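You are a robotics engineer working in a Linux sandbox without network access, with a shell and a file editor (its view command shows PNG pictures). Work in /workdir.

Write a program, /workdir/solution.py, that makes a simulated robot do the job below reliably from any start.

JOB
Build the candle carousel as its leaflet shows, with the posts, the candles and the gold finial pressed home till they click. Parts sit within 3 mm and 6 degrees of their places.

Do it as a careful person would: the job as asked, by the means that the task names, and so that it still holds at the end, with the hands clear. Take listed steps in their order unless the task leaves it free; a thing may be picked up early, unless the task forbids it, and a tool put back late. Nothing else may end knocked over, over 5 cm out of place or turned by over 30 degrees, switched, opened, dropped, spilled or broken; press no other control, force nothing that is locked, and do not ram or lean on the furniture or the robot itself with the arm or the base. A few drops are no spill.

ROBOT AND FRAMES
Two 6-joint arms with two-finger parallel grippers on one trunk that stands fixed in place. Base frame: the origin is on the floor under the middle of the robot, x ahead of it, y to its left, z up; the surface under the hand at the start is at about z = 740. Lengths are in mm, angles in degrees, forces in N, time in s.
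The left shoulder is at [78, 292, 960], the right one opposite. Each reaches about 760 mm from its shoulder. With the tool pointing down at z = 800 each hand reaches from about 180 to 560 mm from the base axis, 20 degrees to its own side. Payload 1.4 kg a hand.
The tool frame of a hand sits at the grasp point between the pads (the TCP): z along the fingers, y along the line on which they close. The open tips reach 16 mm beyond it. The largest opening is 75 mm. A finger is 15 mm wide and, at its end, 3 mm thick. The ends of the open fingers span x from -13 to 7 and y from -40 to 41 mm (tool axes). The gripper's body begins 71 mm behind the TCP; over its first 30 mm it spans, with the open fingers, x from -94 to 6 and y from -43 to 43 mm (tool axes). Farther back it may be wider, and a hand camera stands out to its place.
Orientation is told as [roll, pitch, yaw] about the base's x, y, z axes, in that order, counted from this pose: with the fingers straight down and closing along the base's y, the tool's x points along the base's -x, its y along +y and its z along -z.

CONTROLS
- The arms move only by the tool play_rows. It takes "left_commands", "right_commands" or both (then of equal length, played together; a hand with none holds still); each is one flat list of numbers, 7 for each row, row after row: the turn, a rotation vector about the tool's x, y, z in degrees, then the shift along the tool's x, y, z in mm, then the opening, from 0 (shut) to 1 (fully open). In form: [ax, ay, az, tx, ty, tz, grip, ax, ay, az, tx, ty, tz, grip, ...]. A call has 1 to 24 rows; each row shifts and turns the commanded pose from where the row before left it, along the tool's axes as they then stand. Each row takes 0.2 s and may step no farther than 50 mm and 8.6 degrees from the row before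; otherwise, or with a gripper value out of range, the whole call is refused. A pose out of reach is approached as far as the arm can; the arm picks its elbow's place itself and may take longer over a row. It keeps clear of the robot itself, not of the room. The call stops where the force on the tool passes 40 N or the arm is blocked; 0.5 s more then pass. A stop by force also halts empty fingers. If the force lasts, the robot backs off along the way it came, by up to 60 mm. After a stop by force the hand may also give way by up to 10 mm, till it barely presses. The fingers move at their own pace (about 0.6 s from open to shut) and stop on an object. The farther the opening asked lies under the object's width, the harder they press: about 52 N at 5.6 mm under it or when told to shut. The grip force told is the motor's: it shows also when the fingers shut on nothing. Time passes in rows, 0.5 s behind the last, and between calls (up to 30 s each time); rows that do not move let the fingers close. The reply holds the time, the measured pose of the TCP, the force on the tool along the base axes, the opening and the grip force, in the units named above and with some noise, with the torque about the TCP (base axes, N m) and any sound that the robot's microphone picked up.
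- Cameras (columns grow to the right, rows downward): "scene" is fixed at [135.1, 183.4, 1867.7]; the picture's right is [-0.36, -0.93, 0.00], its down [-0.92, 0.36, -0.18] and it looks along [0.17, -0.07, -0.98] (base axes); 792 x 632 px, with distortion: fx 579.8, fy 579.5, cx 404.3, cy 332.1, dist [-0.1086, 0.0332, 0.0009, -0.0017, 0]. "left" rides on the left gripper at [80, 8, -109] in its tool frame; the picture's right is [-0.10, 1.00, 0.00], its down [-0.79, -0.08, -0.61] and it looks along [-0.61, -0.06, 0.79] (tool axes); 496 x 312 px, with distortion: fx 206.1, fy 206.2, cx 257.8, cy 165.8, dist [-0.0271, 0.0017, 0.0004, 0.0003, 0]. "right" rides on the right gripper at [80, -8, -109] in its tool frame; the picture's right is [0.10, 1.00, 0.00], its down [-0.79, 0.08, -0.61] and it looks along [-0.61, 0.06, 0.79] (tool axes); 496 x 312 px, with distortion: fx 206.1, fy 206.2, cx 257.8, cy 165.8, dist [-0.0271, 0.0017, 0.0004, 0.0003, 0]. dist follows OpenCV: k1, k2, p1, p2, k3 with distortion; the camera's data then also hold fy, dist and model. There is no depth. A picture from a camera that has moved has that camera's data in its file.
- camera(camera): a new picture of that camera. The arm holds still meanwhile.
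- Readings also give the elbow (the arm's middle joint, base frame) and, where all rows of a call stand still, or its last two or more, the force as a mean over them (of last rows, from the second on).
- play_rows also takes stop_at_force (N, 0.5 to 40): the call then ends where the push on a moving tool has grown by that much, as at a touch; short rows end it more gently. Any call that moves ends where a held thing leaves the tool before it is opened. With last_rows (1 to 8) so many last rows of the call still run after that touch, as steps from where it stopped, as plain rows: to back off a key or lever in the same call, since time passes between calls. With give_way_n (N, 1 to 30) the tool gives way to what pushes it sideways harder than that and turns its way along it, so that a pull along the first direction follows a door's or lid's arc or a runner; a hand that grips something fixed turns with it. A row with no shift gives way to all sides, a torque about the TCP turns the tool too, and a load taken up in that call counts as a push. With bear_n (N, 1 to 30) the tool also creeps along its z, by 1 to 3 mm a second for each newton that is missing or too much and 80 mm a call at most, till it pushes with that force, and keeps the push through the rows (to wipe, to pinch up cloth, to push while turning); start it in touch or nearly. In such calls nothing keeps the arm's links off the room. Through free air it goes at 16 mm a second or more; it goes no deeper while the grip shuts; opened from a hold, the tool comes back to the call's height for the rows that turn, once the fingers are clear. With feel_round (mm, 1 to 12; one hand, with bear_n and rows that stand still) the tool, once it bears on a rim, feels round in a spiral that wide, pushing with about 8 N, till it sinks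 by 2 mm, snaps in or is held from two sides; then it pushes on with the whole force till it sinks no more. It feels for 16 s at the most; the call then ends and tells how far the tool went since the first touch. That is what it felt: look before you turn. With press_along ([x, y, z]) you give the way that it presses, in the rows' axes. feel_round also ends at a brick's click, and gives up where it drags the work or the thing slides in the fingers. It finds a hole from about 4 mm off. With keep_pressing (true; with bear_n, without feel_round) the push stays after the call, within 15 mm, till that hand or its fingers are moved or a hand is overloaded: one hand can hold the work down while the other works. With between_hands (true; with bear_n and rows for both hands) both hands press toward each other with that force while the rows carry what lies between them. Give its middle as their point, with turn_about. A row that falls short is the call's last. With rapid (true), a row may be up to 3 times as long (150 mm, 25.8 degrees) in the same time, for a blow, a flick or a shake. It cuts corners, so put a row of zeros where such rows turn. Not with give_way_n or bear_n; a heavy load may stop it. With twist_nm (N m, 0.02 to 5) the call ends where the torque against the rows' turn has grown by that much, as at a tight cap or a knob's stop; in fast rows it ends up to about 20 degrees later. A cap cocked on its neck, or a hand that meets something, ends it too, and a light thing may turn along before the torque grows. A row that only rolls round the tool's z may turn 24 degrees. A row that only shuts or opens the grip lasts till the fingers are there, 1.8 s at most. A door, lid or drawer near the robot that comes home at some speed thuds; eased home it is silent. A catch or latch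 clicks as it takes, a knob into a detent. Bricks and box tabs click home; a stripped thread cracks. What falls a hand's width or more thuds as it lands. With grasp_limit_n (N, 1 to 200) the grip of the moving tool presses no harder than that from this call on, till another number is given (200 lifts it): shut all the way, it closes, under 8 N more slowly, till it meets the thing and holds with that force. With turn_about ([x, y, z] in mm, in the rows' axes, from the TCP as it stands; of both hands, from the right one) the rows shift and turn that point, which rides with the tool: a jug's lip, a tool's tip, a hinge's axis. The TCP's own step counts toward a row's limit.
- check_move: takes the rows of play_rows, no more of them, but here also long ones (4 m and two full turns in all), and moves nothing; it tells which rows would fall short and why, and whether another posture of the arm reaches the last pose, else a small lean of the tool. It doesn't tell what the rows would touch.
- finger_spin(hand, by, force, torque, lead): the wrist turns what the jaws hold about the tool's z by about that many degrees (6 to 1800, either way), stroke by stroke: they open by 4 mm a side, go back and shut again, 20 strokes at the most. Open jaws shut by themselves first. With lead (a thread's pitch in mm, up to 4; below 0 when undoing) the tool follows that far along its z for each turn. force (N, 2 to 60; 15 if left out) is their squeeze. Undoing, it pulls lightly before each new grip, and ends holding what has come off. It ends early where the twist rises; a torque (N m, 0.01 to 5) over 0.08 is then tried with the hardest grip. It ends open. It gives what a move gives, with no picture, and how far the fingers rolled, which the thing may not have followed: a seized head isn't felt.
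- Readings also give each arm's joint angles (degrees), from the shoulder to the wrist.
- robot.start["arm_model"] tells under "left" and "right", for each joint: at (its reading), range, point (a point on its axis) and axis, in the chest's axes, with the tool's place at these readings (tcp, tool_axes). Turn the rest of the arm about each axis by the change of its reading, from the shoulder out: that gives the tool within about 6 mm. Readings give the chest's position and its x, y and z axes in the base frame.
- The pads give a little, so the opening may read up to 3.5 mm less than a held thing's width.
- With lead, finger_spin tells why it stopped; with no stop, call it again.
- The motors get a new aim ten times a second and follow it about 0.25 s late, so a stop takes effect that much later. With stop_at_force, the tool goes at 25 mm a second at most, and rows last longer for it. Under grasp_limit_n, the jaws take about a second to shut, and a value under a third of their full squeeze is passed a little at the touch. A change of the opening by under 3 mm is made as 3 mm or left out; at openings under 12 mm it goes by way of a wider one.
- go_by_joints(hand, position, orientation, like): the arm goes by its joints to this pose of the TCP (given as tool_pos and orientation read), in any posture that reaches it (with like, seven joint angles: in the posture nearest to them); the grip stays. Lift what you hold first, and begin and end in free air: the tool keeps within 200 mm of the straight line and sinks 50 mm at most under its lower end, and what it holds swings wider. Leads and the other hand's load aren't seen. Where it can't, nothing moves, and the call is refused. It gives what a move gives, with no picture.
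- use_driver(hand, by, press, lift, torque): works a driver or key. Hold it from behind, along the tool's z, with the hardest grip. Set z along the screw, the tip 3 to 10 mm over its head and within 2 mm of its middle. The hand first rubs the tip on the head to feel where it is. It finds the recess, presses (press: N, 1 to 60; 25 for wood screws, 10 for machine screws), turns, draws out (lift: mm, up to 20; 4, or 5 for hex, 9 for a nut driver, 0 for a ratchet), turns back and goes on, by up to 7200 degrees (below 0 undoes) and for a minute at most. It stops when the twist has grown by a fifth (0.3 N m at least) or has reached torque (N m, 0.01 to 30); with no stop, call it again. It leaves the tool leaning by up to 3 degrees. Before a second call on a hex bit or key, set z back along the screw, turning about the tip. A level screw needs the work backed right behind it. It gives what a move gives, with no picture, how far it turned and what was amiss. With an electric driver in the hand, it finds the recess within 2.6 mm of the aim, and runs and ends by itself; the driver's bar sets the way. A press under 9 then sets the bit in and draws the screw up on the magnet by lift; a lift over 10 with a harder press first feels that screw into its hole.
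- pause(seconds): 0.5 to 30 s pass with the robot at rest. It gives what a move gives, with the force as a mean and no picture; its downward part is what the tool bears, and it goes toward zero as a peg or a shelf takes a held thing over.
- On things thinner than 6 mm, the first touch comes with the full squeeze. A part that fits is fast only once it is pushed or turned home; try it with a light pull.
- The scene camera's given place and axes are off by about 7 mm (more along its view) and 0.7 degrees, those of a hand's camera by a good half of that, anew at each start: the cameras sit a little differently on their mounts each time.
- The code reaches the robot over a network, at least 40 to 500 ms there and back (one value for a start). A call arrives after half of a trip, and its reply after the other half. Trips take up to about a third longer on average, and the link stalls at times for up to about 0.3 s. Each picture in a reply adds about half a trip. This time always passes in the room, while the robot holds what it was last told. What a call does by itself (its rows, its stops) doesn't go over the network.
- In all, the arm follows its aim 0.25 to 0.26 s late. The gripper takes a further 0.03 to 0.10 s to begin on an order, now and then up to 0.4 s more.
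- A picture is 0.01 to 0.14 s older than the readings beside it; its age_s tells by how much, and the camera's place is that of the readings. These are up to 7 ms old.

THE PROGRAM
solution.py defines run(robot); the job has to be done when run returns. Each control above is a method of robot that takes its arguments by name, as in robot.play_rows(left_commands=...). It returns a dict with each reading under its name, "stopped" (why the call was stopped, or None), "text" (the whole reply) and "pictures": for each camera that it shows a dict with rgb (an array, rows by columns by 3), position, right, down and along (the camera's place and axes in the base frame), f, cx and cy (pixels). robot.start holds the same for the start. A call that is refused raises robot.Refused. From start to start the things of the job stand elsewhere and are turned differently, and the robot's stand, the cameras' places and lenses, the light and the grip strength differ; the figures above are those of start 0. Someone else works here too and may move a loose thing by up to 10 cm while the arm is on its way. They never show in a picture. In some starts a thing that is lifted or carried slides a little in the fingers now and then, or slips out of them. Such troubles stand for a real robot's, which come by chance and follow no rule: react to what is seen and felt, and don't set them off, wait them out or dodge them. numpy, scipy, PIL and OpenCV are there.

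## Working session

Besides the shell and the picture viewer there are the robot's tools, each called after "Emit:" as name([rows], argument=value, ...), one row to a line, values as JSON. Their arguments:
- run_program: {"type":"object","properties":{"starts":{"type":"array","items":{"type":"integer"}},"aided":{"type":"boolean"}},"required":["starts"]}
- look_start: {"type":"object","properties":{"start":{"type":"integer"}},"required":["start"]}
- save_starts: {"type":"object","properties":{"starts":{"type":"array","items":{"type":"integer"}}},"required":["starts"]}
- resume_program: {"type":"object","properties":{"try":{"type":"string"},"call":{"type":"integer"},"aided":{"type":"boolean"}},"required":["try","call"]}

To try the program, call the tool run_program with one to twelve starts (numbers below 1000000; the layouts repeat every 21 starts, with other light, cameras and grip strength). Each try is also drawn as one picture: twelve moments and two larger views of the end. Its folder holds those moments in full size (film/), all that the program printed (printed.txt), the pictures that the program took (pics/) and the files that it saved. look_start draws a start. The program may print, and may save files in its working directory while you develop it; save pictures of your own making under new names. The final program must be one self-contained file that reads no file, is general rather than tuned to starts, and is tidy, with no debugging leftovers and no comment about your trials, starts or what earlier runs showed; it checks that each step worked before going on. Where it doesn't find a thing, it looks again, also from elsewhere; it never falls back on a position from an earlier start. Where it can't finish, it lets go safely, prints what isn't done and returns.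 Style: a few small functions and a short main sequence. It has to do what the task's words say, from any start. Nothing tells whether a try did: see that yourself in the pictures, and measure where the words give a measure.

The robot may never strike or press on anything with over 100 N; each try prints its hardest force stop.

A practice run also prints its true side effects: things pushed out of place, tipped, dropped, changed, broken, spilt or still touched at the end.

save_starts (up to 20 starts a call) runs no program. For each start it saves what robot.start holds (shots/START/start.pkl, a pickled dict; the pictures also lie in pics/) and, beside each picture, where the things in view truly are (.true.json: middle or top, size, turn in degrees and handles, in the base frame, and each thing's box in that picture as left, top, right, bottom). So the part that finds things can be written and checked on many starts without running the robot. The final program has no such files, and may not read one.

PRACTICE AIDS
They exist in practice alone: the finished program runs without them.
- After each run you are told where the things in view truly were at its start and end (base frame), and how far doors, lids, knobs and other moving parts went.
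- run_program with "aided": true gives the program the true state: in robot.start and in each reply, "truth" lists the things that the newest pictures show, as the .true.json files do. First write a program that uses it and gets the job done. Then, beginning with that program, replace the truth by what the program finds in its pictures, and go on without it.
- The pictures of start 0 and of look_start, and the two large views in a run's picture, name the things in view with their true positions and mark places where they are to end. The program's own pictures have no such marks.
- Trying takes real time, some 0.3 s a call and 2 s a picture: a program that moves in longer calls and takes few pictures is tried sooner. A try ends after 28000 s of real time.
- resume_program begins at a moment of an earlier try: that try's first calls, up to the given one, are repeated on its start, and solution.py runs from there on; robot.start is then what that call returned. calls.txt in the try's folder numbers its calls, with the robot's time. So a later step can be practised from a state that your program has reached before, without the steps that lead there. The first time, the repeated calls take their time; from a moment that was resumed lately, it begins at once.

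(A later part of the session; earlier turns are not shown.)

```bash
cd /workdir && cat src/e_fit.py src/f_kin.py src/g_world.py
```

```text
def slide_to_match(picture, outline, T, spread):
    """T, changed within its spread so that the whole outline matches the picture best; and how well it does."""
    arm = outline.points.mean(0) @ T[:3, :3].T
    here = picture.project((T[:3, 3] + arm)[None])[0]
    moves = np.array([picture.project((T[:3, 3] + arm + v[:3] + np.cross(v[3:], arm))[None])[0] - here
                      for v in np.eye(6) * 1e-3]).T * 1e3
    in_picture = moves @ spread @ moves.T + np.eye(2) * 0.5
    reach = np.minimum(3.5 * np.sqrt(np.diag(in_picture)), 70).astype(int)
    stride = 1 if reach.prod() < 400 else 2
    shifts = np.mgrid[-reach[0]:reach[0] + 1:stride, -reach[1]:reach[1] + 1:stride].reshape(2, -1).T
    cost = (shifts @ np.linalg.inv(in_picture) * shifts).sum(1)
    shifts, cost = shifts[cost < 14], cost[cost < 14]
    match = outline.contrast(picture, outline.pixels[:, None] + shifts, 2.0)[0].mean(0)
    best = shifts[np.argmax(match - 0.008 * cost)]
    return nudged(T, spread @ moves.T @ np.linalg.solve(in_picture, best) * (reach.max() > 3)), match.max()


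def fit_outline(picture, shape, expected, spread, others=(), up=None):
    """Fits a shape that is expected at a pose in the camera, with this covariance, to the picture's edges.

    Gives None if too little is in view; else the pose, the edges' information matrix and gradient at that
    pose, and the share of the expected edges that was found."""
    outline = Outline(picture, shape, expected, others, up, 4.0)
    if len(outline.points) < 8:
        return None
    T = slide_to_match(picture, outline, expected, spread)[0]
    prior = np.linalg.inv(spread + np.diag([1e-3] * 3 + [1e-7] * 3))
    rates = outline.rates(picture, expected)
    doubt = np.sqrt(np.percentile((rates @ spread * rates).sum(1), 80))
    for reach, widths in ((9, (4, 3, 2.2)), (5, (2.2, 1.6, 1.2)), (3, (1.2, 0.9, 0.7)), (2, (0.6, 0.5, 0.45))):
        if widths[0] > max(2 * doubt, 1.3):
            continue
        outline = Outline(picture, shape, T, others, up)
        if len(outline.points) < 12:
            return None
        offsets, quality = outline.candidates(picture, reach)
        rates = np.c_[outline.rates(picture, T), ~outline.shaded]
        off, step = np.r_[gap(expected, T), 0], np.zeros(7)
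        stiffness = np.diag([0.0] * 6 + [1 / EDGE_BIAS ** 2])
        stiffness[:6, :6] = prior
        for width in np.repeat(widths, 2):
            belief = quality * np.exp(-0.5 * ((offsets - (rates @ step)[:, None]) / width) ** 2)
            belief /= belief.sum(1, keepdims=True) + 0.25
            weight = 1 / (max(width, EDGE_NOISE) ** 2 * (1 + belief.sum() / EDGE_COUNT))
            information = weight * (rates.T * belief.sum(1)) @ rates
            pull = weight * rates.T @ (belief * offsets).sum(1)
            step = np.linalg.solve(information + stiffness, pull - stiffness @ off)
        T = nudged(T, step[:6])
    pull -= information[:, :6] @ step[:6]
    share = information[:6, 6] / (information[6, 6] + stiffness[6, 6])
    telling = 1 - 0.8 * outline.contrast(picture, outline.pixels[:, None], 2.0)[1][:, 0]
    found = (belief.sum(1) > 0.4) @ telling / telling.sum()
    return T, information[:6, :6] - np.outer(share, information[6, :6]), pull[:6] - share * pull[6], found


EDGE_NOISE, EDGE_BIAS, EDGE_COUNT = 0.45, 0.2, 60


# ---------------------------------------------------------------- the arms' geometry

SIDES = ("left", "right")
SHOULDERS = {"left": np.array([60.0, 300, 960]), "right": np.array([60.0, -300, 960])}
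WRIST_TO_TCP = np.array([44, 0, 166.3])
DOWNWARD = np.diag([-1.0, 1, -1])
JOINT_RANGE = np.array([[-148, -88, -66, -178, -88, -118], [148, 118, 85, -2, 88, 118]]) * DEG
WRIST_FOLD = 40 * DEG
BACKLASH = np.array([0.16, 0.02, 0, 0, 0.06, 0.03]) * DEG
FRICTION = np.array([0.22, 0.8, 0.45, 0.38, 0.38, 0.45]) * DEG
STIFFNESS = np.array([80, 80, 80, 12, 10, 10]) * 1000.0


def forward(q):
    """The tool's pose from the shoulder at these joint angles."""
    plane, pitch = rz(q[0]), ry(q[1] + q[2] + q[3])
    wrist = plane @ ([20, 0, 0] + ry(q[1])[:, 2] * 264 + ry(q[1] + q[2]) @ [245, 0, 60] - pitch[:, 2] * 74)
    R = plane @ pitch @ rx(q[4]) @ rz(q[5]) @ DOWNWARD
    return pose(wrist + R @ WRIST_TO_TCP, R)


def inverse(T):
    """Joint angles for a pose from the shoulder; the elbow is straight where that lies too far."""
    wrist = T[:3, 3] - T[:3, :3] @ WRIST_TO_TCP
    bearing = np.arctan2(wrist[1], wrist[0])
    M = rz(-bearing) @ T[:3, :3] @ DOWNWARD
    pitch = np.arctan2(M[0, 2], M[2, 2])
    x, z = np.hypot(*wrist[:2]) - 20 + 74 * np.sin(pitch), wrist[2] + 74 * np.cos(pitch)
    span, forearm = np.hypot(x, z), np.hypot(245, 60)
    upper = np.arctan2(x, z) - np.arccos(np.clip((264 ** 2 + span ** 2 - forearm ** 2) / (528 * span), -1, 1))
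    elbow = np.arctan2(60, 245) - np.arctan2(z - 264 * np.cos(upper), x - 264 * np.sin(upper)) - upper
    return np.array([bearing, upper, elbow, pitch - upper - elbow, -np.arcsin(np.clip(M[1, 2], -1, 1)),
                     np.arctan2(M[1, 0], M[1, 1])])


def margin(q):
    """How many degrees the joints stay off their stops, and the wrist from folding too far."""
    return min((q - JOINT_RANGE[0]).min(), (JOINT_RANGE[1] - q).min(), WRIST_FOLD + q[2] - q[3]) / DEG


def deflection(q, force, point):
    """How far the joints' aim must lead for the tool to exert a force at a point of its frame."""
    places = [carry(forward(q + step), point) for step in np.eye(6) * 1e-4]
    return (places - carry(forward(q), point)) @ force * 1e4 / STIFFNESS


def leverage(q):
    """How far ahead of each joint the weight beyond it hangs, in metres."""
    elbow = 0.264 * np.sin(q[1])
    forearm = 0.245 * np.cos(q[1] + q[2]) + 0.06 * np.sin(q[1] + q[2])
    hand = -0.18 * np.sin(q[1] + q[2] + q[3]) * np.cos(q[4])
    return np.array([0, 3.4 * elbow + 2.2 * forearm + 1.4 * hand, 2.2 * forearm + 1.4 * hand, 1.4 * hand, 0, 0])


def facing(yaw, tilt):
    """The tool's axes with the fingers leaning forward from straight down by tilt, toward yaw."""
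    return rz(yaw) @ ry(-tilt) @ DOWNWARD


def stride(p, q):
    """About how far the hand goes between two sets of joint angles, in mm."""
    return np.linalg.norm((q - p) * [450, 450, 400, 280, 250, 250], axis=-1)


def tool_reading(reply, side):
    roll, pitch, yaw = np.array(reply[side + "_orientation"]) * DEG
    return pose(reply[side + "_tool_pos"] - SHOULDERS[side], rz(yaw) @ ry(pitch) @ rx(roll) @ DOWNWARD)


# ---------------------------------------------------------------- what is known of the world

def doubts(shift, tilt=0.0, spin=0.0):
    """Standard deviations of a nudge: shift in mm (one or three), tilt and spin in degrees."""
    return np.r_[np.ones(3) * shift, np.array([tilt, tilt, spin]) * DEG]


def kind(name):
    return name.split()[0]


class World:
    """A Kalman filter over the poses of parts and cameras and the errors of the arms.

    Every frame has a parent, an anchor pose in it and a nudge to that pose, which is part of the state."""

    def __init__(self, start):
        self.state, self.covariance = np.zeros(0), np.zeros((0, 0))
        self.rows, self.parent, self.anchor = {}, {}, {}
        self.joints, self.hands, self.stated_mount, self.handled = {}, {}, {}, set()
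        self.tints = {camera: [] for camera in start["pictures"]}
        for camera, data in start["pictures"].items():
            Picture(data, self.tints[camera])
        self.put("scene camera", None, stated_pose(start["pictures"]["scene"]), SCENE_DOUBT)
        for side in SIDES:
            model = start["arm_model"][side]
            tool = pose(model["tcp"] + 960 * UP, turn(turn_of(np.array(model["tool_axes"]).T @ DOWNWARD)) @ DOWNWARD)
            self.stated_mount[side] = inv(tool) @ stated_pose(start["pictures"][side])
            self.put(side + " shoulder", None, pose(SHOULDERS[side] - 8 * UP, ry(-0.8 * DEG)), doubts([18, 12, 6], 0.5))
            self.reset(side + " offsets", np.array([1, 1, 1, 4, 3.5, 3.5]) * DEG)
            self.reset(side + " sag", np.array([0, 0.5, 0.5, 0.8, 0, 0]) * DEG)
            self.reset(side + " play", PLAY)
            self.put(side, side + " shoulder", np.eye(4), doubts(1.5, 0.2, 0.2))
            self.put(side + " camera", side, self.stated_mount[side], doubts(3.5, 0.4, 0.4))
            self.joints[side] = inverse(tool_reading(start, side))
            self.hands[side] = hand_shape(side, start[side + "_opening"])

    def reset(self, name, deviations):
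        if name not in self.rows:
            self.rows[name] = np.arange(6) + len(self.state)
            self.state, self.covariance = np.pad(self.state, (0, 6)), np.pad(self.covariance, (0, 6))
        rows = self.rows[name]
        self.state[rows] = self.covariance[rows] = self.covariance[:, rows] = 0
        self.covariance[rows, rows] = deviations ** 2

    def loosen(self, name, deviations, pivot=np.zeros(3), axes=np.eye(3)):
        """Doubts a pose more, along some axes; the thing is taken to turn about the pivot, given from its origin."""
        spread = np.kron(np.eye(2), axes) * deviations
        spread[:3, 3:] = np.cross(pivot, spread[3:, 3:].T).T
        self.covariance[np.ix_(self.rows[name], self.rows[name])] += spread @ spread.T

    def put(self, name, parent, local, deviations):
        self.parent[name], self.anchor[name] = parent, local
        self.reset(name, deviations)

    def arm_moved(self, side, joints):
        """Takes new joint angles; the farther the arm went, the less is known of the play in its joints."""
        kept = np.exp(-np.abs(joints - self.joints[side]).max() / (6 * DEG))
        rows = self.rows[side + " play"]
        self.state[rows] *= kept
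        self.covariance[rows] *= kept
        self.covariance[:, rows] *= kept
        self.loosen(side + " play", PLAY * np.sqrt(1 - kept ** 2))
        self.joints[side] = joints

    def bend(self, side, q, state):
        part = [state[self.rows[side + name]] for name in (" offsets", " play", " sag")]
        return part[0] + part[1] + part[2] * leverage(q)

    def pose(self, name, state=None):
        if name is None:
            return np.eye(4)
        state = self.state if state is None else state
        local = nudged(self.anchor[name], state[self.rows[name]])
        if name in SIDES:
            local = forward(self.joints[name] + self.bend(name, self.joints[name], state)) @ local
        return self.pose(self.parent[name], state) @ local

    def relative(self, frame, name, state=None):
        return inv(self.pose(frame, state)) @ self.pose(name, state)

    def solve(self, side, T):
        """Joint readings at which the tool truly has pose T."""
        flange = inv(self.pose(side + " shoulder")) @ T @ inv(nudged(self.anchor[side], self.state[self.rows[side]]))
        q = inverse(flange)
        return q - self.bend(side, q, self.state)

    def tool_at(self, side, q):
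        """The tool's true pose at these joint readings."""
        return self.pose(side + " shoulder") @ forward(q + self.bend(side, q, self.state)) \
            @ nudged(self.anchor[side], self.state[self.rows[side]])

    def chain(self, name):
        if name is None:
            return []
        errors = [name + part for part in (" offsets", " play", " sag")] if name in SIDES else []
        return [name] + errors + self.chain(self.parent[name])

    def sensitivity(self, frame, name, state, about):
        """The nudge from the pose `about` to the pose of name in frame, and its derivative by the state."""
        now = gap(about, self.relative(frame, name, state))
        slope = np.zeros((6, len(state)))
        for block in set(self.chain(frame)) ^ set(self.chain(name)):
            for row in self.rows[block]:
                if self.covariance[row, row] > 0:
                    moved = state.copy()
                    moved[row] += 1e-4
                    slope[:, row] = (gap(about, self.relative(frame, name, moved)) - now) * 1e4
        return now, slope

    def spread(self, frame, name):
        slope = self.sensitivity(frame, name, self.state, self.relative(frame, name))[1]
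        return slope @ self.covariance @ slope.T

    def learn(self, frame, name, measured, information, pull):
        """Takes in a measurement of the pose of name in frame."""
        state = self.state
        for _ in range(3):
            off, slope = self.sensitivity(frame, name, state, measured)
            shared = self.covariance @ slope.T
            gain = shared @ np.linalg.inv(np.eye(6) + information @ slope @ shared)
            before, state = state, self.state + gain @ (pull - information @ (off + slope @ (self.state - state)))
            if np.abs(slope[3:] @ (state - before)).max() < 0.3 * DEG:
                break
        self.state = state
        self.covariance -= gain @ information @ shared.T
        self.covariance = (self.covariance + self.covariance.T) / 2

    def things(self):
        return [name for name in self.parent if kind(name) in SHAPES]

    def shape(self, name):
        return self.hands[name] if name in SIDES else SHAPES[kind(name)]

    def children(self, parent):
        return [name for name in self.things() if self.parent[name] == parent]

    def occupied(self, parent, place):
        return any(np.linalg.norm(self.anchor[name][:3, 3] - place) < 8 for name in self.children(parent))

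    def forget(self, name):
        for child in self.children(name):
            self.forget(child)
        del self.parent[name]

    def bodies(self, camera, *but):
        """The shapes of the arms and of all things but some, with their poses in a camera."""
        eye = inv(self.pose(camera))
        bodies = [(self.shape(name), self.pose(name)) for name in self.things() + list(SIDES) if name not in but]
        for side in SIDES if camera == "scene camera" else ():
            capsules = links(self.joints[side], self.pose(side), side)
            bodies += [rod(*capsule) for capsule in (*capsules, (capsules[2][1], SHOULDERS[side], 48))]
        return [(shape, eye @ T) for shape, T in bodies]

    def riders(self, name):
        return [other for other in self.things() if name in self.chain(other)[1:]]

    def fit(self, picture, camera, name):
        """Fits a thing's outline to a picture, near where it is believed to be."""
        return fit_outline(picture, self.shape(name), self.relative(camera, name), self.spread(camera, name),
                           self.bodies(camera, name), self.pose(camera)[2, :3])

    def allow_slip(self, name):
        """Doubts a thing's pose by as much as it may have slid since it was last seen."""
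        parent = self.parent[name]
        if parent in SIDES:
            up, across = unit(self.pose(parent)[2, :3] * [1, 0, 1]), np.array([0, 1, 0])
            self.loosen(name, np.r_[1.2, 0.3, 4, np.array([1, 6, 1]) * DEG],
                        -self.anchor[name][:3, 3], np.c_[np.cross(across, up), across, up])
        elif parent is None:
            self.loosen(name, doubts([3, 3, 0], 0, 3))
        elif name in ("turntable", "fan"):
            self.loosen(name, doubts(0.15, 0.8, 3))

    def follow_slide(self, picture, camera, name):
        """Follows a long part that has slid far down through the fingers, which its straight sides would hide."""
        anchor, firm, scores = self.anchor[name], self.covariance.copy(), {}
        self.allow_slip(name)
        for slide in range(0, 49, 12):
            self.anchor[name] = anchor @ pose(-slide * UP)
            fit = self.fit(picture, camera, name)
            scores[slide] = (fit[3] if fit else 0) - 0.08 * bool(slide)
        slide = max(scores, key=lambda slide: scores[slide] * (slide == 0 or scores[slide] > FOUND))
        if slide: log('   SLID', name, slide, scores)  #D
        self.anchor[name] = anchor @ pose(-slide * UP)
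        if not slide:
            self.covariance = firm

    def observe(self, picture, camera, name):
        """Learns from a thing in a picture. Gives the share of its outline that was found, None if out of view.

        The thing is taken to have slid only if the picture clearly says so."""
        firm, spread = self.covariance.copy(), self.spread(camera, name)
        unmoved = self.parent[name] in SIDES and self.fit(picture, camera, name)
        self.allow_slip(name)
        fit = self.fit(picture, camera, name)
        if unmoved and (not fit or fit[3] < unmoved[3] + 0.06):
            fit, self.covariance = unmoved, firm
        if fit and fit[3] >= FOUND:
            off = gap(fit[0], self.relative(camera, name))
            if evidence(off, self.spread(camera, name), *fit[1:3]) < evidence(off, spread, *fit[1:3]) + 2.5:
                self.covariance = firm
            self.learn(camera, name, *fit[:3])
        else:
            self.covariance = firm
        return fit and fit[3]


def evidence(off, spread, information, pull):
    """How well a measurement agrees with a belief that lies off from it by so much, as a logarithm."""
    blend, slope = np.eye(6) + spread @ information, pull - information @ off
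    return (pull + slope) @ off / 2 + (slope @ np.linalg.solve(blend, spread @ slope) - np.linalg.slogdet(blend)[1]) / 2


FOUND, GLIMPSED = 0.45, 0.3
SCENE_DOUBT = doubts(8, 0.7, 0.7)
PLAY = np.array([0.08, 0.06, 0.07, 0.08, 0.06, 0.1]) * DEG
```

```bash
cd /workdir && cat src/h_arm.py src/i_room.py
```

```text
# ---------------------------------------------------------------- moving an arm

def eased(length, step):
    """The shares of a way for rows of about this step, slowing down at the end."""
    count = int(length / step) + 1
    return np.r_[1:count, count - np.array([0.4, 0.1, 0] if length > 10 * count else [0])] / count


class Arm:
    """Moves one arm to true poses, making up for the friction, backlash and softness of its joints."""

    def __init__(self, robot, world, side):
        self.robot, self.world, self.side = robot, world, side
        self.motors = inverse(tool_reading(robot.start, side))
        self.slack, self.way = np.zeros(6), np.zeros(6)
        self.lag = np.c_[FRICTION, np.zeros((6, 2))]
        self.doubt = np.array([np.diag([0.2 * f, 0.1 * DEG, 0.25 * DEG]) ** 2 for f in FRICTION])
        self.opening = self.width = 75.0
        self.reply, self.aim, self.clicked = robot.start, None, False
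        self.take_stand()

    def pose(self):
        return self.world.pose(self.side)

    def take_stand(self):
        """Makes the pose that the arm is in its aim."""
        reading = tool_reading(self.reply, self.side)
        self.note(self.robot.go_by_joints(hand=self.side, position=list(self.reply[self.side + "_tool_pos"]),
                                          orientation=list(self.reply[self.side + "_orientation"])))
        self.aim, self.way = reading, np.zeros(6)

    def track(self, motors):
        self.slack = np.clip(self.slack - (motors - self.motors), -BACKLASH, BACKLASH)
        self.motors = motors

    def read(self, tool):
        self.track(inverse(tool))
        self.world.arm_moved(self.side, self.motors + self.slack)

    def listen(self, reply):
        self.clicked |= any(sound in line for line in reply["text"].splitlines() if line.startswith("heard")
                            for sound in ("snap", "click"))
        return reply

    def note(self, reply):
        self.reply, self.width = self.listen(reply), reply[self.side + "_opening"]
        self.read(tool_reading(reply, self.side))
        self.world.hands[self.side] = hand_shape(self.side, round(self.width * 4) / 4)

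    def play(self, aims):
        """Sends the tool's aim through these poses, a row for each."""
        rows = []
        for aim in aims:
            start, change = self.aim, gap(self.aim, aim)
            count = int(max(np.linalg.norm(change[:3]) / 49, np.linalg.norm(change[3:]) / (8.4 * DEG))) + 1
            for share in np.arange(1, count + 1) / count:
                step, self.aim = inv(self.aim) @ nudged(start, change * share), nudged(start, change * share)
                rows += [*(turn_of(step[:3, :3]) / DEG), *step[:3, 3], self.opening / 75]
        for first in range(0, len(rows), 7 * 24):
            commands = [float(v) for v in rows[first:first + 7 * 24]]
            self.note(self.robot.play_rows(**{self.side + "_commands": commands}))
            astray = self.reply["stopped"] or "out of reach" in self.reply["text"]
            if astray:
                break
        reply = self.reply
        if astray:
            log('   ASTRAY', reply["stopped"], heard(reply))  #D
            self.take_stand()
        return reply

    def grip(self, opening):
        self.opening = opening
        return self.play([self.aim])

    def lag_rates(self, q):
        """What the joints' lag behind their aim depends on: way of motion, a constant, and the weight they bear."""
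        return np.c_[self.way, np.ones(6), leverage(q)]

    def follow(self, path, forces=None, point=np.zeros(3), rest=1):
        """Moves the joints through a path of angles, exerting these forces at a point of the tool's frame."""
        links, slack, aims = self.motors + self.slack, self.slack, []
        self.way = np.zeros(6)
        for number, q in enumerate(path):
            moving = np.abs(q - links) > 0.1 * DEG
            self.way, links = np.where(moving, np.sign(q - links), self.way), np.where(moving, q, links)
            aim = q + np.where(self.way, self.way * BACKLASH, -slack) + (self.lag * self.lag_rates(q)).sum(1)
            if forces is not None:
                aim += deflection(q, forces[number], point)
            aims.append(forward(np.clip(aim, JOINT_RANGE[0] + DEG, JOINT_RANGE[1] - DEG)))
            self.track(links - np.where(self.way, -self.way * BACKLASH, slack))
        return self.play(aims + aims[-1:] * rest)

    def creep(self, joint, angle):
        """Turns one joint slowly by a small angle, while friction holds the others."""
        aim, start = inverse(self.aim) - 0.4 * self.way * self.lag[:, 0], self.motors + self.slack
        self.way = np.eye(6)[joint] * np.sign(angle)
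        ends = start + self.way * BACKLASH + (self.lag * self.lag_rates(start)).sum(1)
        first, aims = min(1, 0.11 * DEG / abs(angle)), []
        for share in (0, 0.5, 0.8, 1, 1):
            aim[joint] = ends[joint] + angle * (first + share * (1 - first))
            aims.append(forward(aim))
        return self.play(aims)

    def relax(self):
        """Stops pushing on whatever the hand touches."""
        self.follow([self.motors + self.slack])

    def learn_lag(self):
        """Learns from how far the joints stayed behind their aim after a free move."""
        rates = self.lag_rates(self.motors)
        surprise = inverse(self.aim) - self.motors - (self.lag * rates).sum(1)
        for joint in np.flatnonzero((self.way != 0) & (np.abs(surprise) < 1.2 * DEG)):
            self.doubt[joint] += np.eye(3) * (0.015 * DEG) ** 2
            shared = self.doubt[joint] @ rates[joint]
            gain = shared / (rates[joint] @ shared + (0.2 * DEG) ** 2)
            self.lag[joint] += gain * surprise[joint]
            self.doubt[joint] -= np.outer(gain, shared)

    def line(self, goal, step):
        """Joint angles on the straight way to a pose."""
        here, end = self.pose(), self.world.solve(self.side, goal)
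        return [self.world.solve(self.side, nudged(here, gap(here, goal) * share))
                for share in eased(stride(self.motors, end), step)]

    def move(self, goal, step):
        """A straight move through free air."""
        reply = self.follow(self.line(goal, step))
        self.learn_lag()
        return reply

    def settle(self, goal):
        """Corrects the tool's place, aiming beyond the goal where the arm stays short. Gives the mm that are left."""
        beyond = np.zeros(3)
        for count in range(4):
            off = gap(self.pose(), goal)[:3]
            left = np.abs(off @ goal[:3, :3]).max()
            log('   grasp err', off)  #D
            if left < 2.2 or count == 3:
                return left
            beyond = np.clip(beyond + 0.6 * off * (count > 0), -7, 7)
            self.move(pose(beyond) @ goal, 10)

    def glide(self, stops, step):
        """A move through free air by way of some sets of joint angles."""
        reply = self.follow([p + share * (q - p) for p, q in zip([self.motors, *stops], stops)
                             for share in eased(stride(p, q), step)])
        self.learn_lag()
        return reply

    def picture(self):
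        """A picture from the hand's camera, taken at rest."""
        for _ in range(3):
            data = self.listen(self.robot.camera(camera=self.side))["pictures"][self.side]
            picture = Picture(data, self.world.tints[self.side])
            before = forward(self.motors)
            self.read(pose(-SHOULDERS[self.side]) @ picture.stated @ inv(self.world.stated_mount[self.side]))
            if np.linalg.norm(gap(before, forward(self.motors)) * doubts(1, 200 / DEG, 200 / DEG)) < 1.2:
                break
        return picture


# ---------------------------------------------------------------- keeping clear

PLATFORM = np.mgrid[90:151:15, -425:426:10, 853:894:20].reshape(3, -1).T
LEAFLET_FOOT, LEAFLET_LEAN = 615.0, 0.5


def links(q, T, side):
    """The arm's links and the camera as capsules (end, end, radius), for joint angles q and tool pose T."""
    wrist = carry(T, -WRIST_TO_TCP)
    pitch, forearm = rz(q[0]) @ ry(q[1] + q[2] + q[3]), rz(q[0]) @ ry(q[1] + q[2])
    knuckle = wrist + 74 * pitch[:, 2]
    camera = carry(T, [87, 8 if side == "left" else -8, -119])
    return [(wrist, wrist + 55 * pitch[:, 0], 44), (wrist, knuckle, 44), (knuckle, knuckle - forearm @ [245, 0, 30], 48),
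            (camera, camera, 25), (camera, carry(T, [-20, 0, -135]), 8)]


def distance_to(capsule, points):
    a, b, radius = capsule
    share = np.clip((points - a) @ (b - a) / ((b - a) @ (b - a) + 1e-9), 0, 1)
    return np.linalg.norm(points - a - share[:, None] * (b - a), axis=1) - radius


class Room:
    """The things round an arm, as points on their surfaces."""

    def __init__(self, world, side, reach=0.0, floor=TABLE, changed=None):
        """reach: the leaflet stands beyond this x. changed: other poses for some things."""
        self.world, self.side, self.floor = world, side, floor
        self.wall = max(LEAFLET_FOOT, reach)
        poses = {name: world.pose(name) for name in world.things() if side not in world.chain(name)} | (changed or {})
        self.points = np.vstack([carry(T, world.shape(name).skin) for name, T in poses.items()]
                                + [PLATFORM + world.pose(side + " shoulder")[:3, 3] - SHOULDERS[side]])
        self.tree = cKDTree(self.points)

    def free(self, points):
        """How far points are from the table and from the leaning leaflet."""
        return np.minimum(points[:, 2] - self.floor,
                          (self.wall + LEAFLET_LEAN * (points[:, 2] - TABLE) - points[:, 0]) / np.hypot(1, LEAFLET_LEAN))

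    def reserve(self, T):
        """Joint angles for tool pose T, and how many degrees they stay off their stops."""
        q = self.world.solve(self.side, T)
        return q, min(margin(q), margin(q + self.world.bend(self.side, q, self.world.state)))

    def clearance(self, T, hand, load=(), tips=0.0):
        """The least gap, up to 30 mm, between the room and the arm with its load; negative if T is out of reach.

        The fingertips count as farther from the table by tips."""
        q, reserve = self.reserve(T)
        if reserve < 3:
            return reserve - 100
        corners, capsules = carry(T, hand.extent), links(q, T, self.side)
        gaps = [30, self.free(corners + np.outer(hand.extent[:, 2] > -20, tips * UP)).min()]
        if len(load):
            gaps += [self.free(carry(T, load)).min(), self.tree.query(carry(T, load), distance_upper_bound=30)[0].min()]
        for a, b, radius in capsules:
            near = self.points[self.tree.query_ball_point((a + b) / 2, np.linalg.norm(b - a) / 2 + radius + 30)]
            gaps += [self.free(np.array([a, b])).min() - radius, distance_to((a, b, radius), near).min(initial=30)]
        near = carry(inv(T), self.points[self.tree.query_ball_point(carry(T, hand.middle), hand.radius + 30)])
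        near = near[(abs(near - hand.middle) < hand.extent.max(0) - hand.middle + 30).all(1)]
        return min(gaps + [(near @ planes[:, :3].T + planes[:, 3]).max(1).min(initial=30) for planes, _ in hand.hulls])

    def within_reach(self, T):
        """Tool pose T, or one near it with the wrist bent no farther than it can."""
        q = self.reserve(T)[0]
        limit = min(JOINT_RANGE[1, 3], WRIST_FOLD + q[2]) - max(0, self.world.bend(self.side, q, self.world.state)[3])
        q[3] = min(q[3], limit - 6 * DEG)
        return self.world.tool_at(self.side, q)

    def exits(self, T):
        """Joint angles at tool pose T, and at places behind and above it."""
        places = [T] + [self.within_reach(lifted(T @ pose([0, 0, -back]), up))
                        for back, up in product((0, 40, 90), (0, 35, 75, 130, 200)) if back or up]
        bearing = self.reserve(T)[0][0]
        return [self.reserve(X)[0] for X in places] + [inverse(pose(rz(bearing) @ [out, 0, up], facing(bearing, 25 * DEG)))
                                                       for out, up in product((300, 380, 460), (20, 90))]

    def route(self, a, b, hand, load=()):
        """Joint angles that lead from pose a to pose b round whatever stands between, or None.

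        Near a and b the way may be as narrow as it is there."""
        ends = [(T[:3, 3], self.clearance(T, hand, load)) for T in (a, b)]
        stops = np.array(self.exits(a) + self.exits(b)[::-1])

        def passable(q, berth):
            T = self.world.tool_at(self.side, q)
            return self.clearance(T, hand, load) >= min(
                berth, *(narrow - 3 + 0.15 * max(0, np.linalg.norm(T[:3, 3] - place) - 60) for place, narrow in ends))

        def joined(i, j, berth):
            shares = np.linspace(0, 1, int(stride(stops[i], stops[j]) / 12) + 3)[1:-1]
            return all(passable(stops[i] + share * (stops[j] - stops[i]), berth)
                       for share in sorted(shares, key=lambda share: share * 7.3 % 1))

        for berth in (28, 15, 5) if ends[1][1] > -50 else ():
            if joined(0, -1, berth):
                return stops[-1:]
            usable = [True] + [passable(q, berth) for q in stops[1:-1]] + [True]
            lengths, checked = (stride(stops[:, None], stops) + 30) * np.outer(usable, usable), set()
            while (after := dijkstra(lengths, indices=len(stops) - 1, return_predecessors=True)[1])[0] >= 0:
                way = [0]
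                while after[way[-1]] >= 0:
                    way.append(after[way[-1]])
                for i, j in zip(way, way[1:]):
                    if (i, j) not in checked and not joined(i, j, berth):
                        lengths[i, j] = lengths[j, i] = 0
                        break
                    checked.add((i, j))
                else:
                    return stops[way[1:]]
        return None
```

```bash
cd /workdir && cat src/j_plan.py src/k_find.py
```

```text
# ---------------------------------------------------------------- choosing grips

# Where a part is gripped: height on its axis, how near the fingertips, its width there; how far it slides into
# its seat and how well it has to be aimed; whether it clicks; and the leans of the hand to its axis, best first.
Part = namedtuple("Part", "height tips width travel aim clicks leans")
PARTS = {
    "base": Part(44, 4, 5, 0, 0, False, (30, 20, 40, 10, 50)),
    "turntable": Part(122, 2, 11.8, 31.5, 1.5, False, (20, 30, 10, 40, 50, 60, 75)),
    "toadstool": Part(31.5, 8, 31, 9.6, 1.5, False, (46, 42, 50, 30, 15, 0, 60, 75)),
    "tree": Part(36, 8, 26, 9.6, 1.5, False, (46, 42, 50, 30, 15, 0, 60, 75)),
    "post": Part(95, 2, 18, 13, 1.1, True, (25, 15, 35, 5, 45, 60, 75)),
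    "candle": Part(48, 4, 13.9, 10.7, 1.1, True, (25, 33, 15, 42, 5, 52, -10, 60, 75)),
    "bridge": Part(10, 10, 28, 54, 0.7, False, (25, 35, 15, 0, 42, -15, 46)),
    "fan": Part(20.5, 10, 28.8, 33.2, 1.1, False, (35, 44, 25, 50, 15, 0)),
    "finial": Part(17.5, 9, 21.6, 9.2, 1.4, True, (56, 62, 70, 84, 100, 115, 45, 35, 25, 15, -84, -68, -52)),
}
Grip = namedtuple("Grip", "score side lean pick")
GAPE, LIFT = 20, 35


def hold(name, lean):
    """The tool's pose on a part."""
    part, R = PARTS[kind(name)], facing(0, lean * DEG)
    return pose(part.height * UP - R @ [0.35 * part.tips - 4, 0, part.tips], R)


def tool_poses(name, P, H, skews=(0,)):
    """The tool's poses on a part at pose P, with the hold H turned round the part's axis.

    A lying part can also be taken askew; the fingers then turn it."""
    middle = pose(carry(P, PARTS[kind(name)].height * UP))
    if kind(name) == "bridge":
        spins, skews = np.array([0, np.pi]), (0,)
    elif P[2, 2] < 0.7:
        spins = np.arctan2(P[2, 1], P[2, 0]) + np.arctan2(H[0, 1], H[1, 1]) + np.array([0, np.pi])
    else:
        spins, skews = np.arange(-170, 171, 10) * DEG - np.arctan2(P[1, 0], P[0, 0]) + np.arctan2(H[0, 1], H[1, 1]), (0,)
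    return [middle @ pose([0, 0, 0], rz(skew * DEG)) @ inv(middle) @ P @ pose([0, 0, 0], rz(spin)) @ H
            for spin in spins for skew in skews]


def off_floor(T, floor):
    """Tool pose T, raised where the fingertips would touch what the part rests on."""
    lowest = max(TABLE + 2, floor + 4 * (floor > TABLE + 10))
    return lifted(T, max(0, lowest - carry(T, box((-4, 5.5), (-15, 15), (15,)))[:, 2].min()))


def comfort(room, T, rise):
    """How well the joints suit tool pose T and a rise from it; below zero if they do not."""
    q, reserve = room.reserve(T)
    if reserve > 4:
        reserve = min(reserve, room.reserve(lifted(T, rise + 12))[1])
    return 20 + min(reserve, 20) - 4 * (q[4] ** 2 + 0.5 * q[5] ** 2) if reserve > 4 else -1


def elbow_room(room, T, hand, rise):
    """A score up to 34 for the space round the hand at T and above it; below zero if there is none."""
    narrow = room.clearance(T, hand, tips=20)
    if narrow > 2:
        narrow = min(narrow, room.clearance(lifted(T, rise), hand, tips=20))
    return 3 * min(narrow, 8) + 0.5 * min(narrow, 20) if narrow > 2 else -100


def best_pose(room, name, P, poses, rise):
    """The best of some tool poses on a part at pose P, with its score; (-1, None) if none will do."""
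    hand, best = hand_shape(room.side, PARTS[kind(name)].width + GAPE), (-1, None)
    options = [(comfort(room, T, rise) - 50 * (T[:3, 1] @ P[:3, 2]) ** 2, T) for T in poses]
    for score, T in sorted(options, key=lambda option: -option[0]):
        if score > 0 and score + 34 > best[0]:
            best = max(best, (score + elbow_room(room, T, hand, rise), T), key=lambda option: option[0])
    return best


def holds(world, name, P, rise, among=None, changed=None):
    """The ways to hold a part at pose P, as ((side, lean), (score, tool pose))."""
    floor = carry(P, world.shape(name).extent)[:, 2].min()
    for side in SIDES:
        room = Room(world, side, P[0, 3] + 35, changed=(changed or {}) | {name: P})
        for lean in PARTS[kind(name)].leans:
            if among is None or (side, lean) in among:
                poses = [off_floor(T, floor) for T in tool_poses(name, P, hold(name, lean), range(-30, 31, 10))]
                score, T = best_pose(room, name, P, poses, rise)
                if score > 0:
                    yield (side, lean), (score, T)


def placing(world, name, P, rise):
    """The best tool pose that puts a held part at pose P, with its score."""
    side = world.parent[name]
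    room = Room(world, side, P[0, 3] + 35)
    return best_pose(room, name, P, tool_poses(name, P, world.relative(name, side)), rise)


def best_grip(name, picks, places, tried):
    """The best grip that serves both to pick a part up and to place it, or None. Grips that were tried count less."""
    leans = PARTS[kind(name)].leans
    grips = [Grip(min(a, b) + 0.3 * (a + b) - 1.5 * leans.index(lean) - 8 * tried[name, side, lean], side, lean, pick)
             for (side, lean), (a, pick) in picks.items() if (side, lean) in places for b in places[side, lean][:1]]
    return max(grips, key=lambda grip: grip.score, default=None)


def push(q, newtons):
    """A downward force for an arm at joint angles q, leaning outward the more the harder it is, which spares the wrist."""
    return newtons * (rz(q[0])[:, 0] * newtons / 200 - UP)


def can_press(world, name, side, T):
    """Whether the wrist is stiff enough to press a part down, with the tool at pose T."""
    q, foot = world.solve(side, T), (inv(T) @ world.pose(name))[:3, 3]
    return np.abs(deflection(q, push(q, 40), foot)[3:]).max() < 19 * DEG


def choose_press(world, name, tried):
    """The best grip for pressing home a part that stands in its seat, or None."""
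    ways = holds(world, name, world.pose(name), 15, set(product(SIDES, range(5, 43))))
    grips = [Grip(score - abs(lean - 22) / 2 + 20 * can_press(world, name, side, T) - 8 * tried[name, side, lean],
                  side, lean, T) for (side, lean), (score, T) in ways]
    return max(grips, key=lambda grip: grip.score, default=None)


def rise_from(name):
    return PARTS[kind(name)].travel + 10


def lift_for(name):
    return max(LIFT, rise_from(name))


def seatings(world, name, goal, changed=None):
    """The ways to hold a part in its seat so that the camera sees how it stands, and the peg under a figure."""
    leans = [lean for lean in PARTS[kind(name)].leans[:3 if kind(name) in FIGURES else None] if lean > -20]
    return dict(holds(world, name, goal, rise_from(name), set(product(SIDES, leans)), changed))


def choose_grip(world, name, goal, tried):
    places = seatings(world, name, goal)
    return best_grip(name, dict(holds(world, name, world.pose(name), lift_for(name), places)), places, tried)


def choose_spin(world, name, seats, tried):
    """The turn of the turntable that gives the best grip on a figure; 0 if none gains anything."""
    P, picks, options = world.pose("turntable"), dict(holds(world, name, world.pose(name), LIFT)), []
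    for seat in seats if picks else ():
        facings = [np.angle(complex(*carry(inv(P), SHOULDERS[side])[:2]) / complex(*seat[:2])) for side in SIDES]
        for angle in [0, *facings]:
            turned = P @ pose([0, 0, 0], rz(angle))
            changed = {other: turned @ inv(P) @ world.pose(other) for other in ["turntable", *world.riders("turntable")]}
            places = seatings(world, name, turned @ pose(seat), changed)
            grip = best_grip(name, picks, places, tried)
            score = grip.score if grip else max((score - 60 for score, _ in places.values()), default=-100)
            options.append((score - 4 * bool(angle) - abs(angle) / (20 * DEG), angle))
    return max(options, default=(0, 0))[1]


def free_poses(world, name):
    """Poses in which a part can rest on the table with room round it, the handiest first."""
    others = cKDTree(np.vstack([carry(world.pose(other), world.shape(other).skin)[:, :2]
                                for other in world.things() if name not in world.chain(other)]))
    spots, chosen, patch = np.mgrid[300:561:20, -300:461:20].reshape(2, -1).T, [], PATCHES[kind(name)]
    for spot in sorted(spots[others.query(spots)[0] > min(SHAPES[kind(name)].radius, 60) + 40],
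                       key=lambda spot: np.hypot(2 * (spot[0] - 400), spot[1] - world.pose("base")[1, 3])):
        if all(np.linalg.norm(spot - other) > 70 for other in chosen) and len(chosen) < 8:
            chosen.append(spot)
            for tilt in sorted({0, *patch.tilts}):
                for yaw in range(0, 360 if tilt else patch.period or 1, 45):
                    yield resting(name, tilt, yaw * DEG, spot)


def choose_relay(world, name, goal, tried):
    """A grip and a pose on the table that lead to a better grip for the goal, or None."""
    picks, places = dict(holds(world, name, world.pose(name), LIFT)), seatings(world, name, goal)
    best = 0, None
    for P in free_poses(world, name) if picks and places else ():
        there = dict(holds(world, name, P, LIFT, picks | places))
        first, second = best_grip(name, picks, there, tried), best_grip(name, there, places, tried)
        if first and second and min(first.score, second.score) > best[0]:
            best = min(first.score, second.score), (first, P)
        if best[0] > GOOD_GRIP + 10:
            break
    return best[1]


def buildable(world, P):
    """Whether the hands can bring the parts to their seats on a base at pose P."""
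    changed = {"base": P}
    for names, parent, seats in STEPS:
        for name, seat in zip(names, sorted(seats, key=lambda seat: -carry(changed[parent], seat)[0])):
            goal = changed[parent] @ pose(seat)
            ways = holds(world, name, goal, rise_from(name) + 12 * (name == "bridge"), None, changed)
            if parent == "base" and all(score < 55 for _, (score, _) in ways):
                return False
            changed[name] = goal
    return True


def choose_base_pose(world):
    """The nearest pose of the base at which the carousel can be built, or None."""
    P = world.pose("base")
    others = cKDTree(np.vstack([carry(world.pose(name), world.shape(name).skin)[:, :2]
                                for name in world.things() if "base" not in world.chain(name)]))
    moves = [np.array([x, y, 0, 0, 0, angle * DEG]) for x in range(0, -141, -20) for y in range(-80, 81, 20)
             for angle in (0, -22, 22, -45, 45)]
    for move in sorted(moves, key=lambda move: np.hypot(np.linalg.norm(move[:2]) / 45, move[5] / (28 * DEG)))[1:]:
        if others.query(P[:2, 3] + np.outer([0.5, 1], move[:2]))[0].min() > 120 \
                and buildable(world, nudged(P, move)) and buildable(world, nudged(P, 0.7 * move)):
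            return nudged(P, move)
    return None


GOOD_GRIP = 85
FIGURES = ("toadstool", "tree")
LONG = ("turntable", "post")
STEPS = [
    (["turntable"], "base", [(0, 0, 25.5)]),
    (["toadstool 1", "toadstool 2", "tree"], "turntable", [(x, y, 8) for x, y in PEGS]),
    (["post 1", "post 2"], "base", [(x, y, 20) for x, y in SOCKETS]),
    (["candle 1", "candle 2", "candle 3", "candle 4"], "base", [(x, y, 20) for x, y in CUPS]),
    (["bridge"], "base", [(0, 0, 150)]),
    (["fan"], "turntable", [(0, 0, 145.4)]),
    (["finial"], "turntable", [(0, 0, 169.4)]),
]


# ---------------------------------------------------------------- finding things

# How a thing shows from afar: its main paint, the height of that patch on its axis and its size; after how many
# degrees it looks the same when upright; and the tilts at which it can rest.
Patch = namedtuple("Patch", "paint height size period tilts")
PATCHES = {
    "base": Patch(WALNUT, 16, 55, 180, (0,)),
    "block": Patch(PINE, 20, 45, 180, (0,)),
    "fan": Patch(RED, 22, 10, 45, (0,)),
    "turntable": Patch(PINE, 8, 30, 0, (0, 106)),
    "bridge": Patch(GREEN, 10, 50, 180, (0,)),
    "post": Patch(PINE, 66, 35, 0, (90,)),
    "candle": Patch(RED, 32, 16, 0, (90,)),
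    "toadstool": Patch(RED, 36, 10, 0, (0, 77)),
    "tree": Patch(GREEN, 30, 11, 0, (0, 95)),
    "finial": Patch(BRASS, 14, 8, 0, (84, 0)),
}
Guess = namedtuple("Guess", "parent local deviations odds")
ALIKE = np.eye(5)
ALIKE[BRASS, [WALNUT, PINE]] = ALIKE[PINE, BRASS] = 0.7
FIELD = np.mgrid[150:701:4, -640:721:4].transpose(1, 2, 0)


def resting(name, tilt, yaw, place, floor=TABLE):
    """The pose of a thing that rests on a level surface, with its patch over place."""
    R = rz(yaw) @ ry(tilt * DEG)
    foot = np.r_[place[:2] - PATCHES[kind(name)].height * R[:2, 2], floor - (SHAPES[kind(name)].extent @ R[2]).min()]
    return pose(foot, R)


def over_table(picture, eye):
    """A mask over the field of the places that lie within the table as a picture shows it."""
    seen = carry(eye, np.dstack([FIELD, np.full(FIELD.shape[:2], TABLE)]).reshape(-1, 3))
    pixels = picture.project(seen).reshape(FIELD.shape)
    grey = (look_up(picture.paints[PALE], pixels) > 0.5) & (abs(look_up(picture.rgb[..., 1], pixels) - 0.95) < 0.3)
    grey = cv2.erode(np.uint8(grey & picture.inside(pixels)), np.ones((5, 5)))
    if grey.any():
        cv2.fillConvexPoly(grey, cv2.convexHull(cv2.findNonZero(grey)), 1)
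    return cv2.dilate(grey, np.ones((13, 13)))


def floors(world, name):
    """The height of what a thing could rest on, over the field; only a part that was handled can be off the table."""
    heights = np.full(FIELD.shape[:2], TABLE)
    for support, radius, top in (("base", 100, 20), ("turntable", 53, 7.5)):
        if name in world.handled and kind(name) not in BIG and support in world.parent:
            P = world.pose(support)
            heights[(np.linalg.norm(FIELD - P[:2, 3], axis=2) < radius) & (P[2, 2] > 0.9)] = P[2, 3] + top
    return heights


def unexplained_patches(world, picture, camera, name):
    """Places where the picture shows a thing's paint but nothing else is known to be, the strongest first.

    Each comes with the height of the floor under it."""
    patch, eye, floor = PATCHES[kind(name)], inv(world.pose(camera)), floors(world, name)
    level = (resting(name, patch.tilts[0], 0, np.zeros(2), 0) @ [0, 0, patch.height, 1])[2]
    spots = np.dstack([FIELD, floor + level])
    seen = carry(eye, spots.reshape(-1, 3))
    pixels = picture.project(seen)
    paint = look_up(picture.paints[patch.paint], pixels.reshape(FIELD.shape)).ravel()
    paint *= picture.inside(pixels) & (seen[:, 2] > 0.4 * np.linalg.norm(seen, axis=1))
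    painted, hidden = np.flatnonzero(paint > 0.05), np.zeros(len(paint), np.uint8)
    sought = [] if world.parent.get(name) else [name, *world.riders(name)]
    far, known, _ = first_hit(world.bodies(camera, *sought), unit(seen[painted]))
    hidden[painted] = np.isin(known, (patch.paint, PLAIN)) | (far < np.linalg.norm(seen[painted], axis=1) + 6)
    hidden = cv2.dilate(hidden.reshape(FIELD.shape[:2]), np.ones((3, 3)))
    paint = paint.reshape(hidden.shape) * (1 - hidden) * over_table(picture, eye)
    near, wide = (gaussian_filter(paint, size / 4, mode="constant") for size in (patch.size, 2 * patch.size))
    strength = near - wide
    peaks = (strength == maximum_filter(strength, 7)) & (strength > 0.035)
    best = np.argsort(-strength[peaks])[:6]
    return zip(spots[peaks][best], floor[peaks][best])


def seat_guesses(world, name):
    """The free seats and holes in which a part might stand."""
    homes = [(parent, seats) for names, parent, seats in STEPS if name in names and name in world.handled]
    if kind(name) in ("post", "candle"):
        homes.append(("block", [(*slot, 5) for slot in SLOTS]))
    for parent, seats in homes:
        deviations = doubts([0.7, 0.7, 0.4 if parent == "block" else 2], 1, 6 * (name == "fan"))
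        for seat, spin in product(seats, (0, 15, 30) if name == "fan" else (0,)):
            if parent in world.parent and not world.occupied(parent, seat):
                yield Guess(parent, pose(seat, rz(spin * DEG)), deviations, 1.5)


def free_guesses(world, picture, camera, name):
    """The poses in which a thing might rest where a picture shows its paint."""
    patch, eye = PATCHES[kind(name)], world.pose(camera)[:3, 3]
    former = turn_of(world.pose(name)[:3, :3])[2] if world.riders(name) else 0
    for spot, floor in unexplained_patches(world, picture, camera, name):
        for tilt in patch.tilts:
            period, spread = 360 if tilt else patch.period, 3 + patch.size / 7
            level = (resting(name, tilt, 0, spot, floor) @ [0, 0, patch.height, 1])[2]
            place = eye + (spot - eye) * (level - eye[2]) / (spot[2] - eye[2])
            deviations = doubts([spread, spread, 0.4], 2 * bool(tilt) + 0.1, 6 * bool(period))
            for yaw in former + (np.arange(0, max(period, 1), 15) - period / 2) * DEG:
                yield Guess(None, resting(name, tilt, yaw, place, floor), deviations,
                            1 if tilt == patch.tilts[0] else 0.95 if name in BIG else 0.8)


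def likeness(picture, shape, T, others):
    """How well a shape at pose T in the camera is filled with its paints, and how colourless it is round it."""
    corners = picture.project(carry(T, shape.skin))
    low, high = np.maximum(corners.min(0) - 6, 0).astype(int), np.minimum(corners.max(0) + 6, picture.size - 1).astype(int)
    stride = 1 + int((high - low).max()) // 90
    rows, columns = np.mgrid[low[1]:high[1] + 1:stride, low[0]:high[0] + 1:stride]
    rays = picture.rays(np.c_[columns.ravel(), rows.ravel()])
    far, paint, _ = (v.reshape(*rows.shape, -1)[..., 0] for v in first_hit([(shape, T)], rays))
    other = first_hit(others, rays)[0].reshape(rows.shape)
    inside = (far < other) & (paint < BLACK)
    distance = cv2.distanceTransform(np.uint8((paint < 0) & np.isinf(other)), cv2.DIST_L2, 3) * stride
    ring = (distance > 1.9) & (cv2.distanceTransform(np.uint8(paint < 0), cv2.DIST_L2, 3) * stride < 5 + stride)
    paints = picture.paints[:BLACK, rows, columns]
    filled = (ALIKE[paint[inside]] * paints[:, inside].T).max(1, initial=0).sum() / (inside.sum() + 3)
    return filled, 1 - paints[:, ring].max(0, initial=0).sum() / (ring.sum() + 3)


def search(world, picture, camera, name):
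    """Looks for a thing all over a picture, and takes it into the world if it is found. Tells whether it was."""
    shape, eye, from_afar = SHAPES[kind(name)], inv(world.pose(camera)), camera == "scene camera"
    riders = [(world.shape(rider), world.relative(name, rider)) for rider in world.riders(name)]
    fixed, doubted = world.bodies(camera, name, *world.riders(name)), lru_cache(lambda parent: world.spread(camera, parent))

    def staged(guess):
        frame = eye @ world.pose(guess.parent)
        axes, lever, T = np.kron(np.eye(2), frame[:3, :3]), np.eye(6), frame @ guess.local
        lever[:3, 3:] = np.cross(np.eye(3), T[:3, 3] - frame[:3, 3]).T
        spread = axes * guess.deviations ** 2 @ axes.T + lever @ doubted(guess.parent) @ lever.T
        return T, spread, fixed + [(rider, T @ L) for rider, L in riders]

    def roughly(guess):
        T, spread, others = staged(guess)
        outline = Outline(picture, shape, T, others, eye[:3, 2], 4.0)
        return slide_to_match(picture, outline, T, spread)[1] if len(outline.points) >= 8 else -1

    def closely(guess):
        fit = fit_outline(picture, shape, *staged(guess), eye[:3, 2])
        others = fit and fixed + [(rider, fit[0] @ L) for rider, L in riders]
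        return fit[3] * np.prod(likeness(picture, shape, fit[0], others)) if fit else 0, guess, fit

    def moved(guess, T, angle):
        """The guess, brought to where a fit has ended and turned on the spot."""
        P, height = inv(eye) @ T, PATCHES[kind(name)].height * UP
        R = rz(angle + turn_of(P[:3, :3] @ guess.local[:3, :3].T)[2]) @ guess.local[:3, :3]
        return guess._replace(local=pose(np.r_[(carry(P, height) - R @ height)[:2], guess.local[2, 3]], R))

    guesses = [] if from_afar else list(seat_guesses(world, name))
    if not from_afar or name in world.handled or kind(name) not in ("post", "candle"):
        guesses += free_guesses(world, picture, camera, name)
    fits, taken = [], Counter()
    for guess in sorted(guesses, key=roughly, reverse=True):
        taken[guess.odds] += 1
        if taken[guess.odds] <= 5:
            fits.append(closely(guess))
    for score, guess, fit in sorted(fits, key=lambda option: -option[0])[:2]:
        if score > 0.12 and guess.parent is None:
            fits += [closely(moved(guess, fit[0], angle * DEG)) for angle in ((0, -12, 12) if guess.deviations[5] else (0,))]
    score, guess, fit = max(fits, key=lambda option: option[0] * option[1].odds * (option[0] > SURE), default=(0, 0, 0))
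    log('   search', name, '%.2f' % max(score, *(f[0] for f in fits), 0) if score < SURE else '%.2f' % score, guess and guess[0], fit and carry(inv(eye) @ fit[0], shape.middle))  #D
    if score > SURE:
        world.put(name, guess.parent, guess.local, guess.deviations * ([1] if guess.parent else [20, 20, 1, 1, 1, 3]))
        world.learn(camera, name, *fit[:3])
    return score > SURE


def find_spin(world, picture, camera, name, span):
    """Finds how a thing has turned about its own axis, by up to span degrees, from what stands out on it."""
    marks = [name] + [rider for rider in world.children(name) if kind(rider) in FIGURES]
    fixed, T = world.bodies(camera, *marks), world.relative(camera, name)
    angles, scores = np.arange(-span, span + 1, 2.5) * DEG, []
    for angle in angles:
        bodies = [(world.shape(mark), T @ pose([0, 0, 0], rz(angle)) @ world.relative(name, mark)) for mark in marks]
        matches = []
        for body in bodies:
            outline = Outline(picture, *body, fixed + [other for other in bodies if other is not body], spacing=1.5)
            radius = np.hypot(*outline.points[:, :2].T)
            telling = (body is not bodies[0]) | (radius > MARKED[name][0]) & (radius < MARKED[name][1])
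            matches += list(outline.contrast(picture, outline.pixels[:, None], 1.5)[0][telling, 0])
        scores.append(sum(matches) / (len(matches) + 10))
    best = np.argmax(scores - 0.03 * (angles / angles[-1]) ** 2)
    log('   spin of', name, '%.0f' % (angles[best] / DEG), '%.2f' % scores[best], 'next %.2f' % np.max(scores, where=abs(angles - angles[best]) > 9 * DEG, initial=-1))  #D
    if scores[best] > 0.15:
        world.anchor[name] = world.anchor[name] @ pose([0, 0, 0], rz(angles[best]))
        world.loosen(name, doubts(0, 0, 2), axes=world.anchor[name][:3, :3])
    return scores[best] > 0.15


SURE = 0.36
MARKED = {"base": (60, 98), "turntable": (28, 38), "fan": (0, 80)}
BIG = ["base", "block", "fan", "turntable", "bridge"]
```

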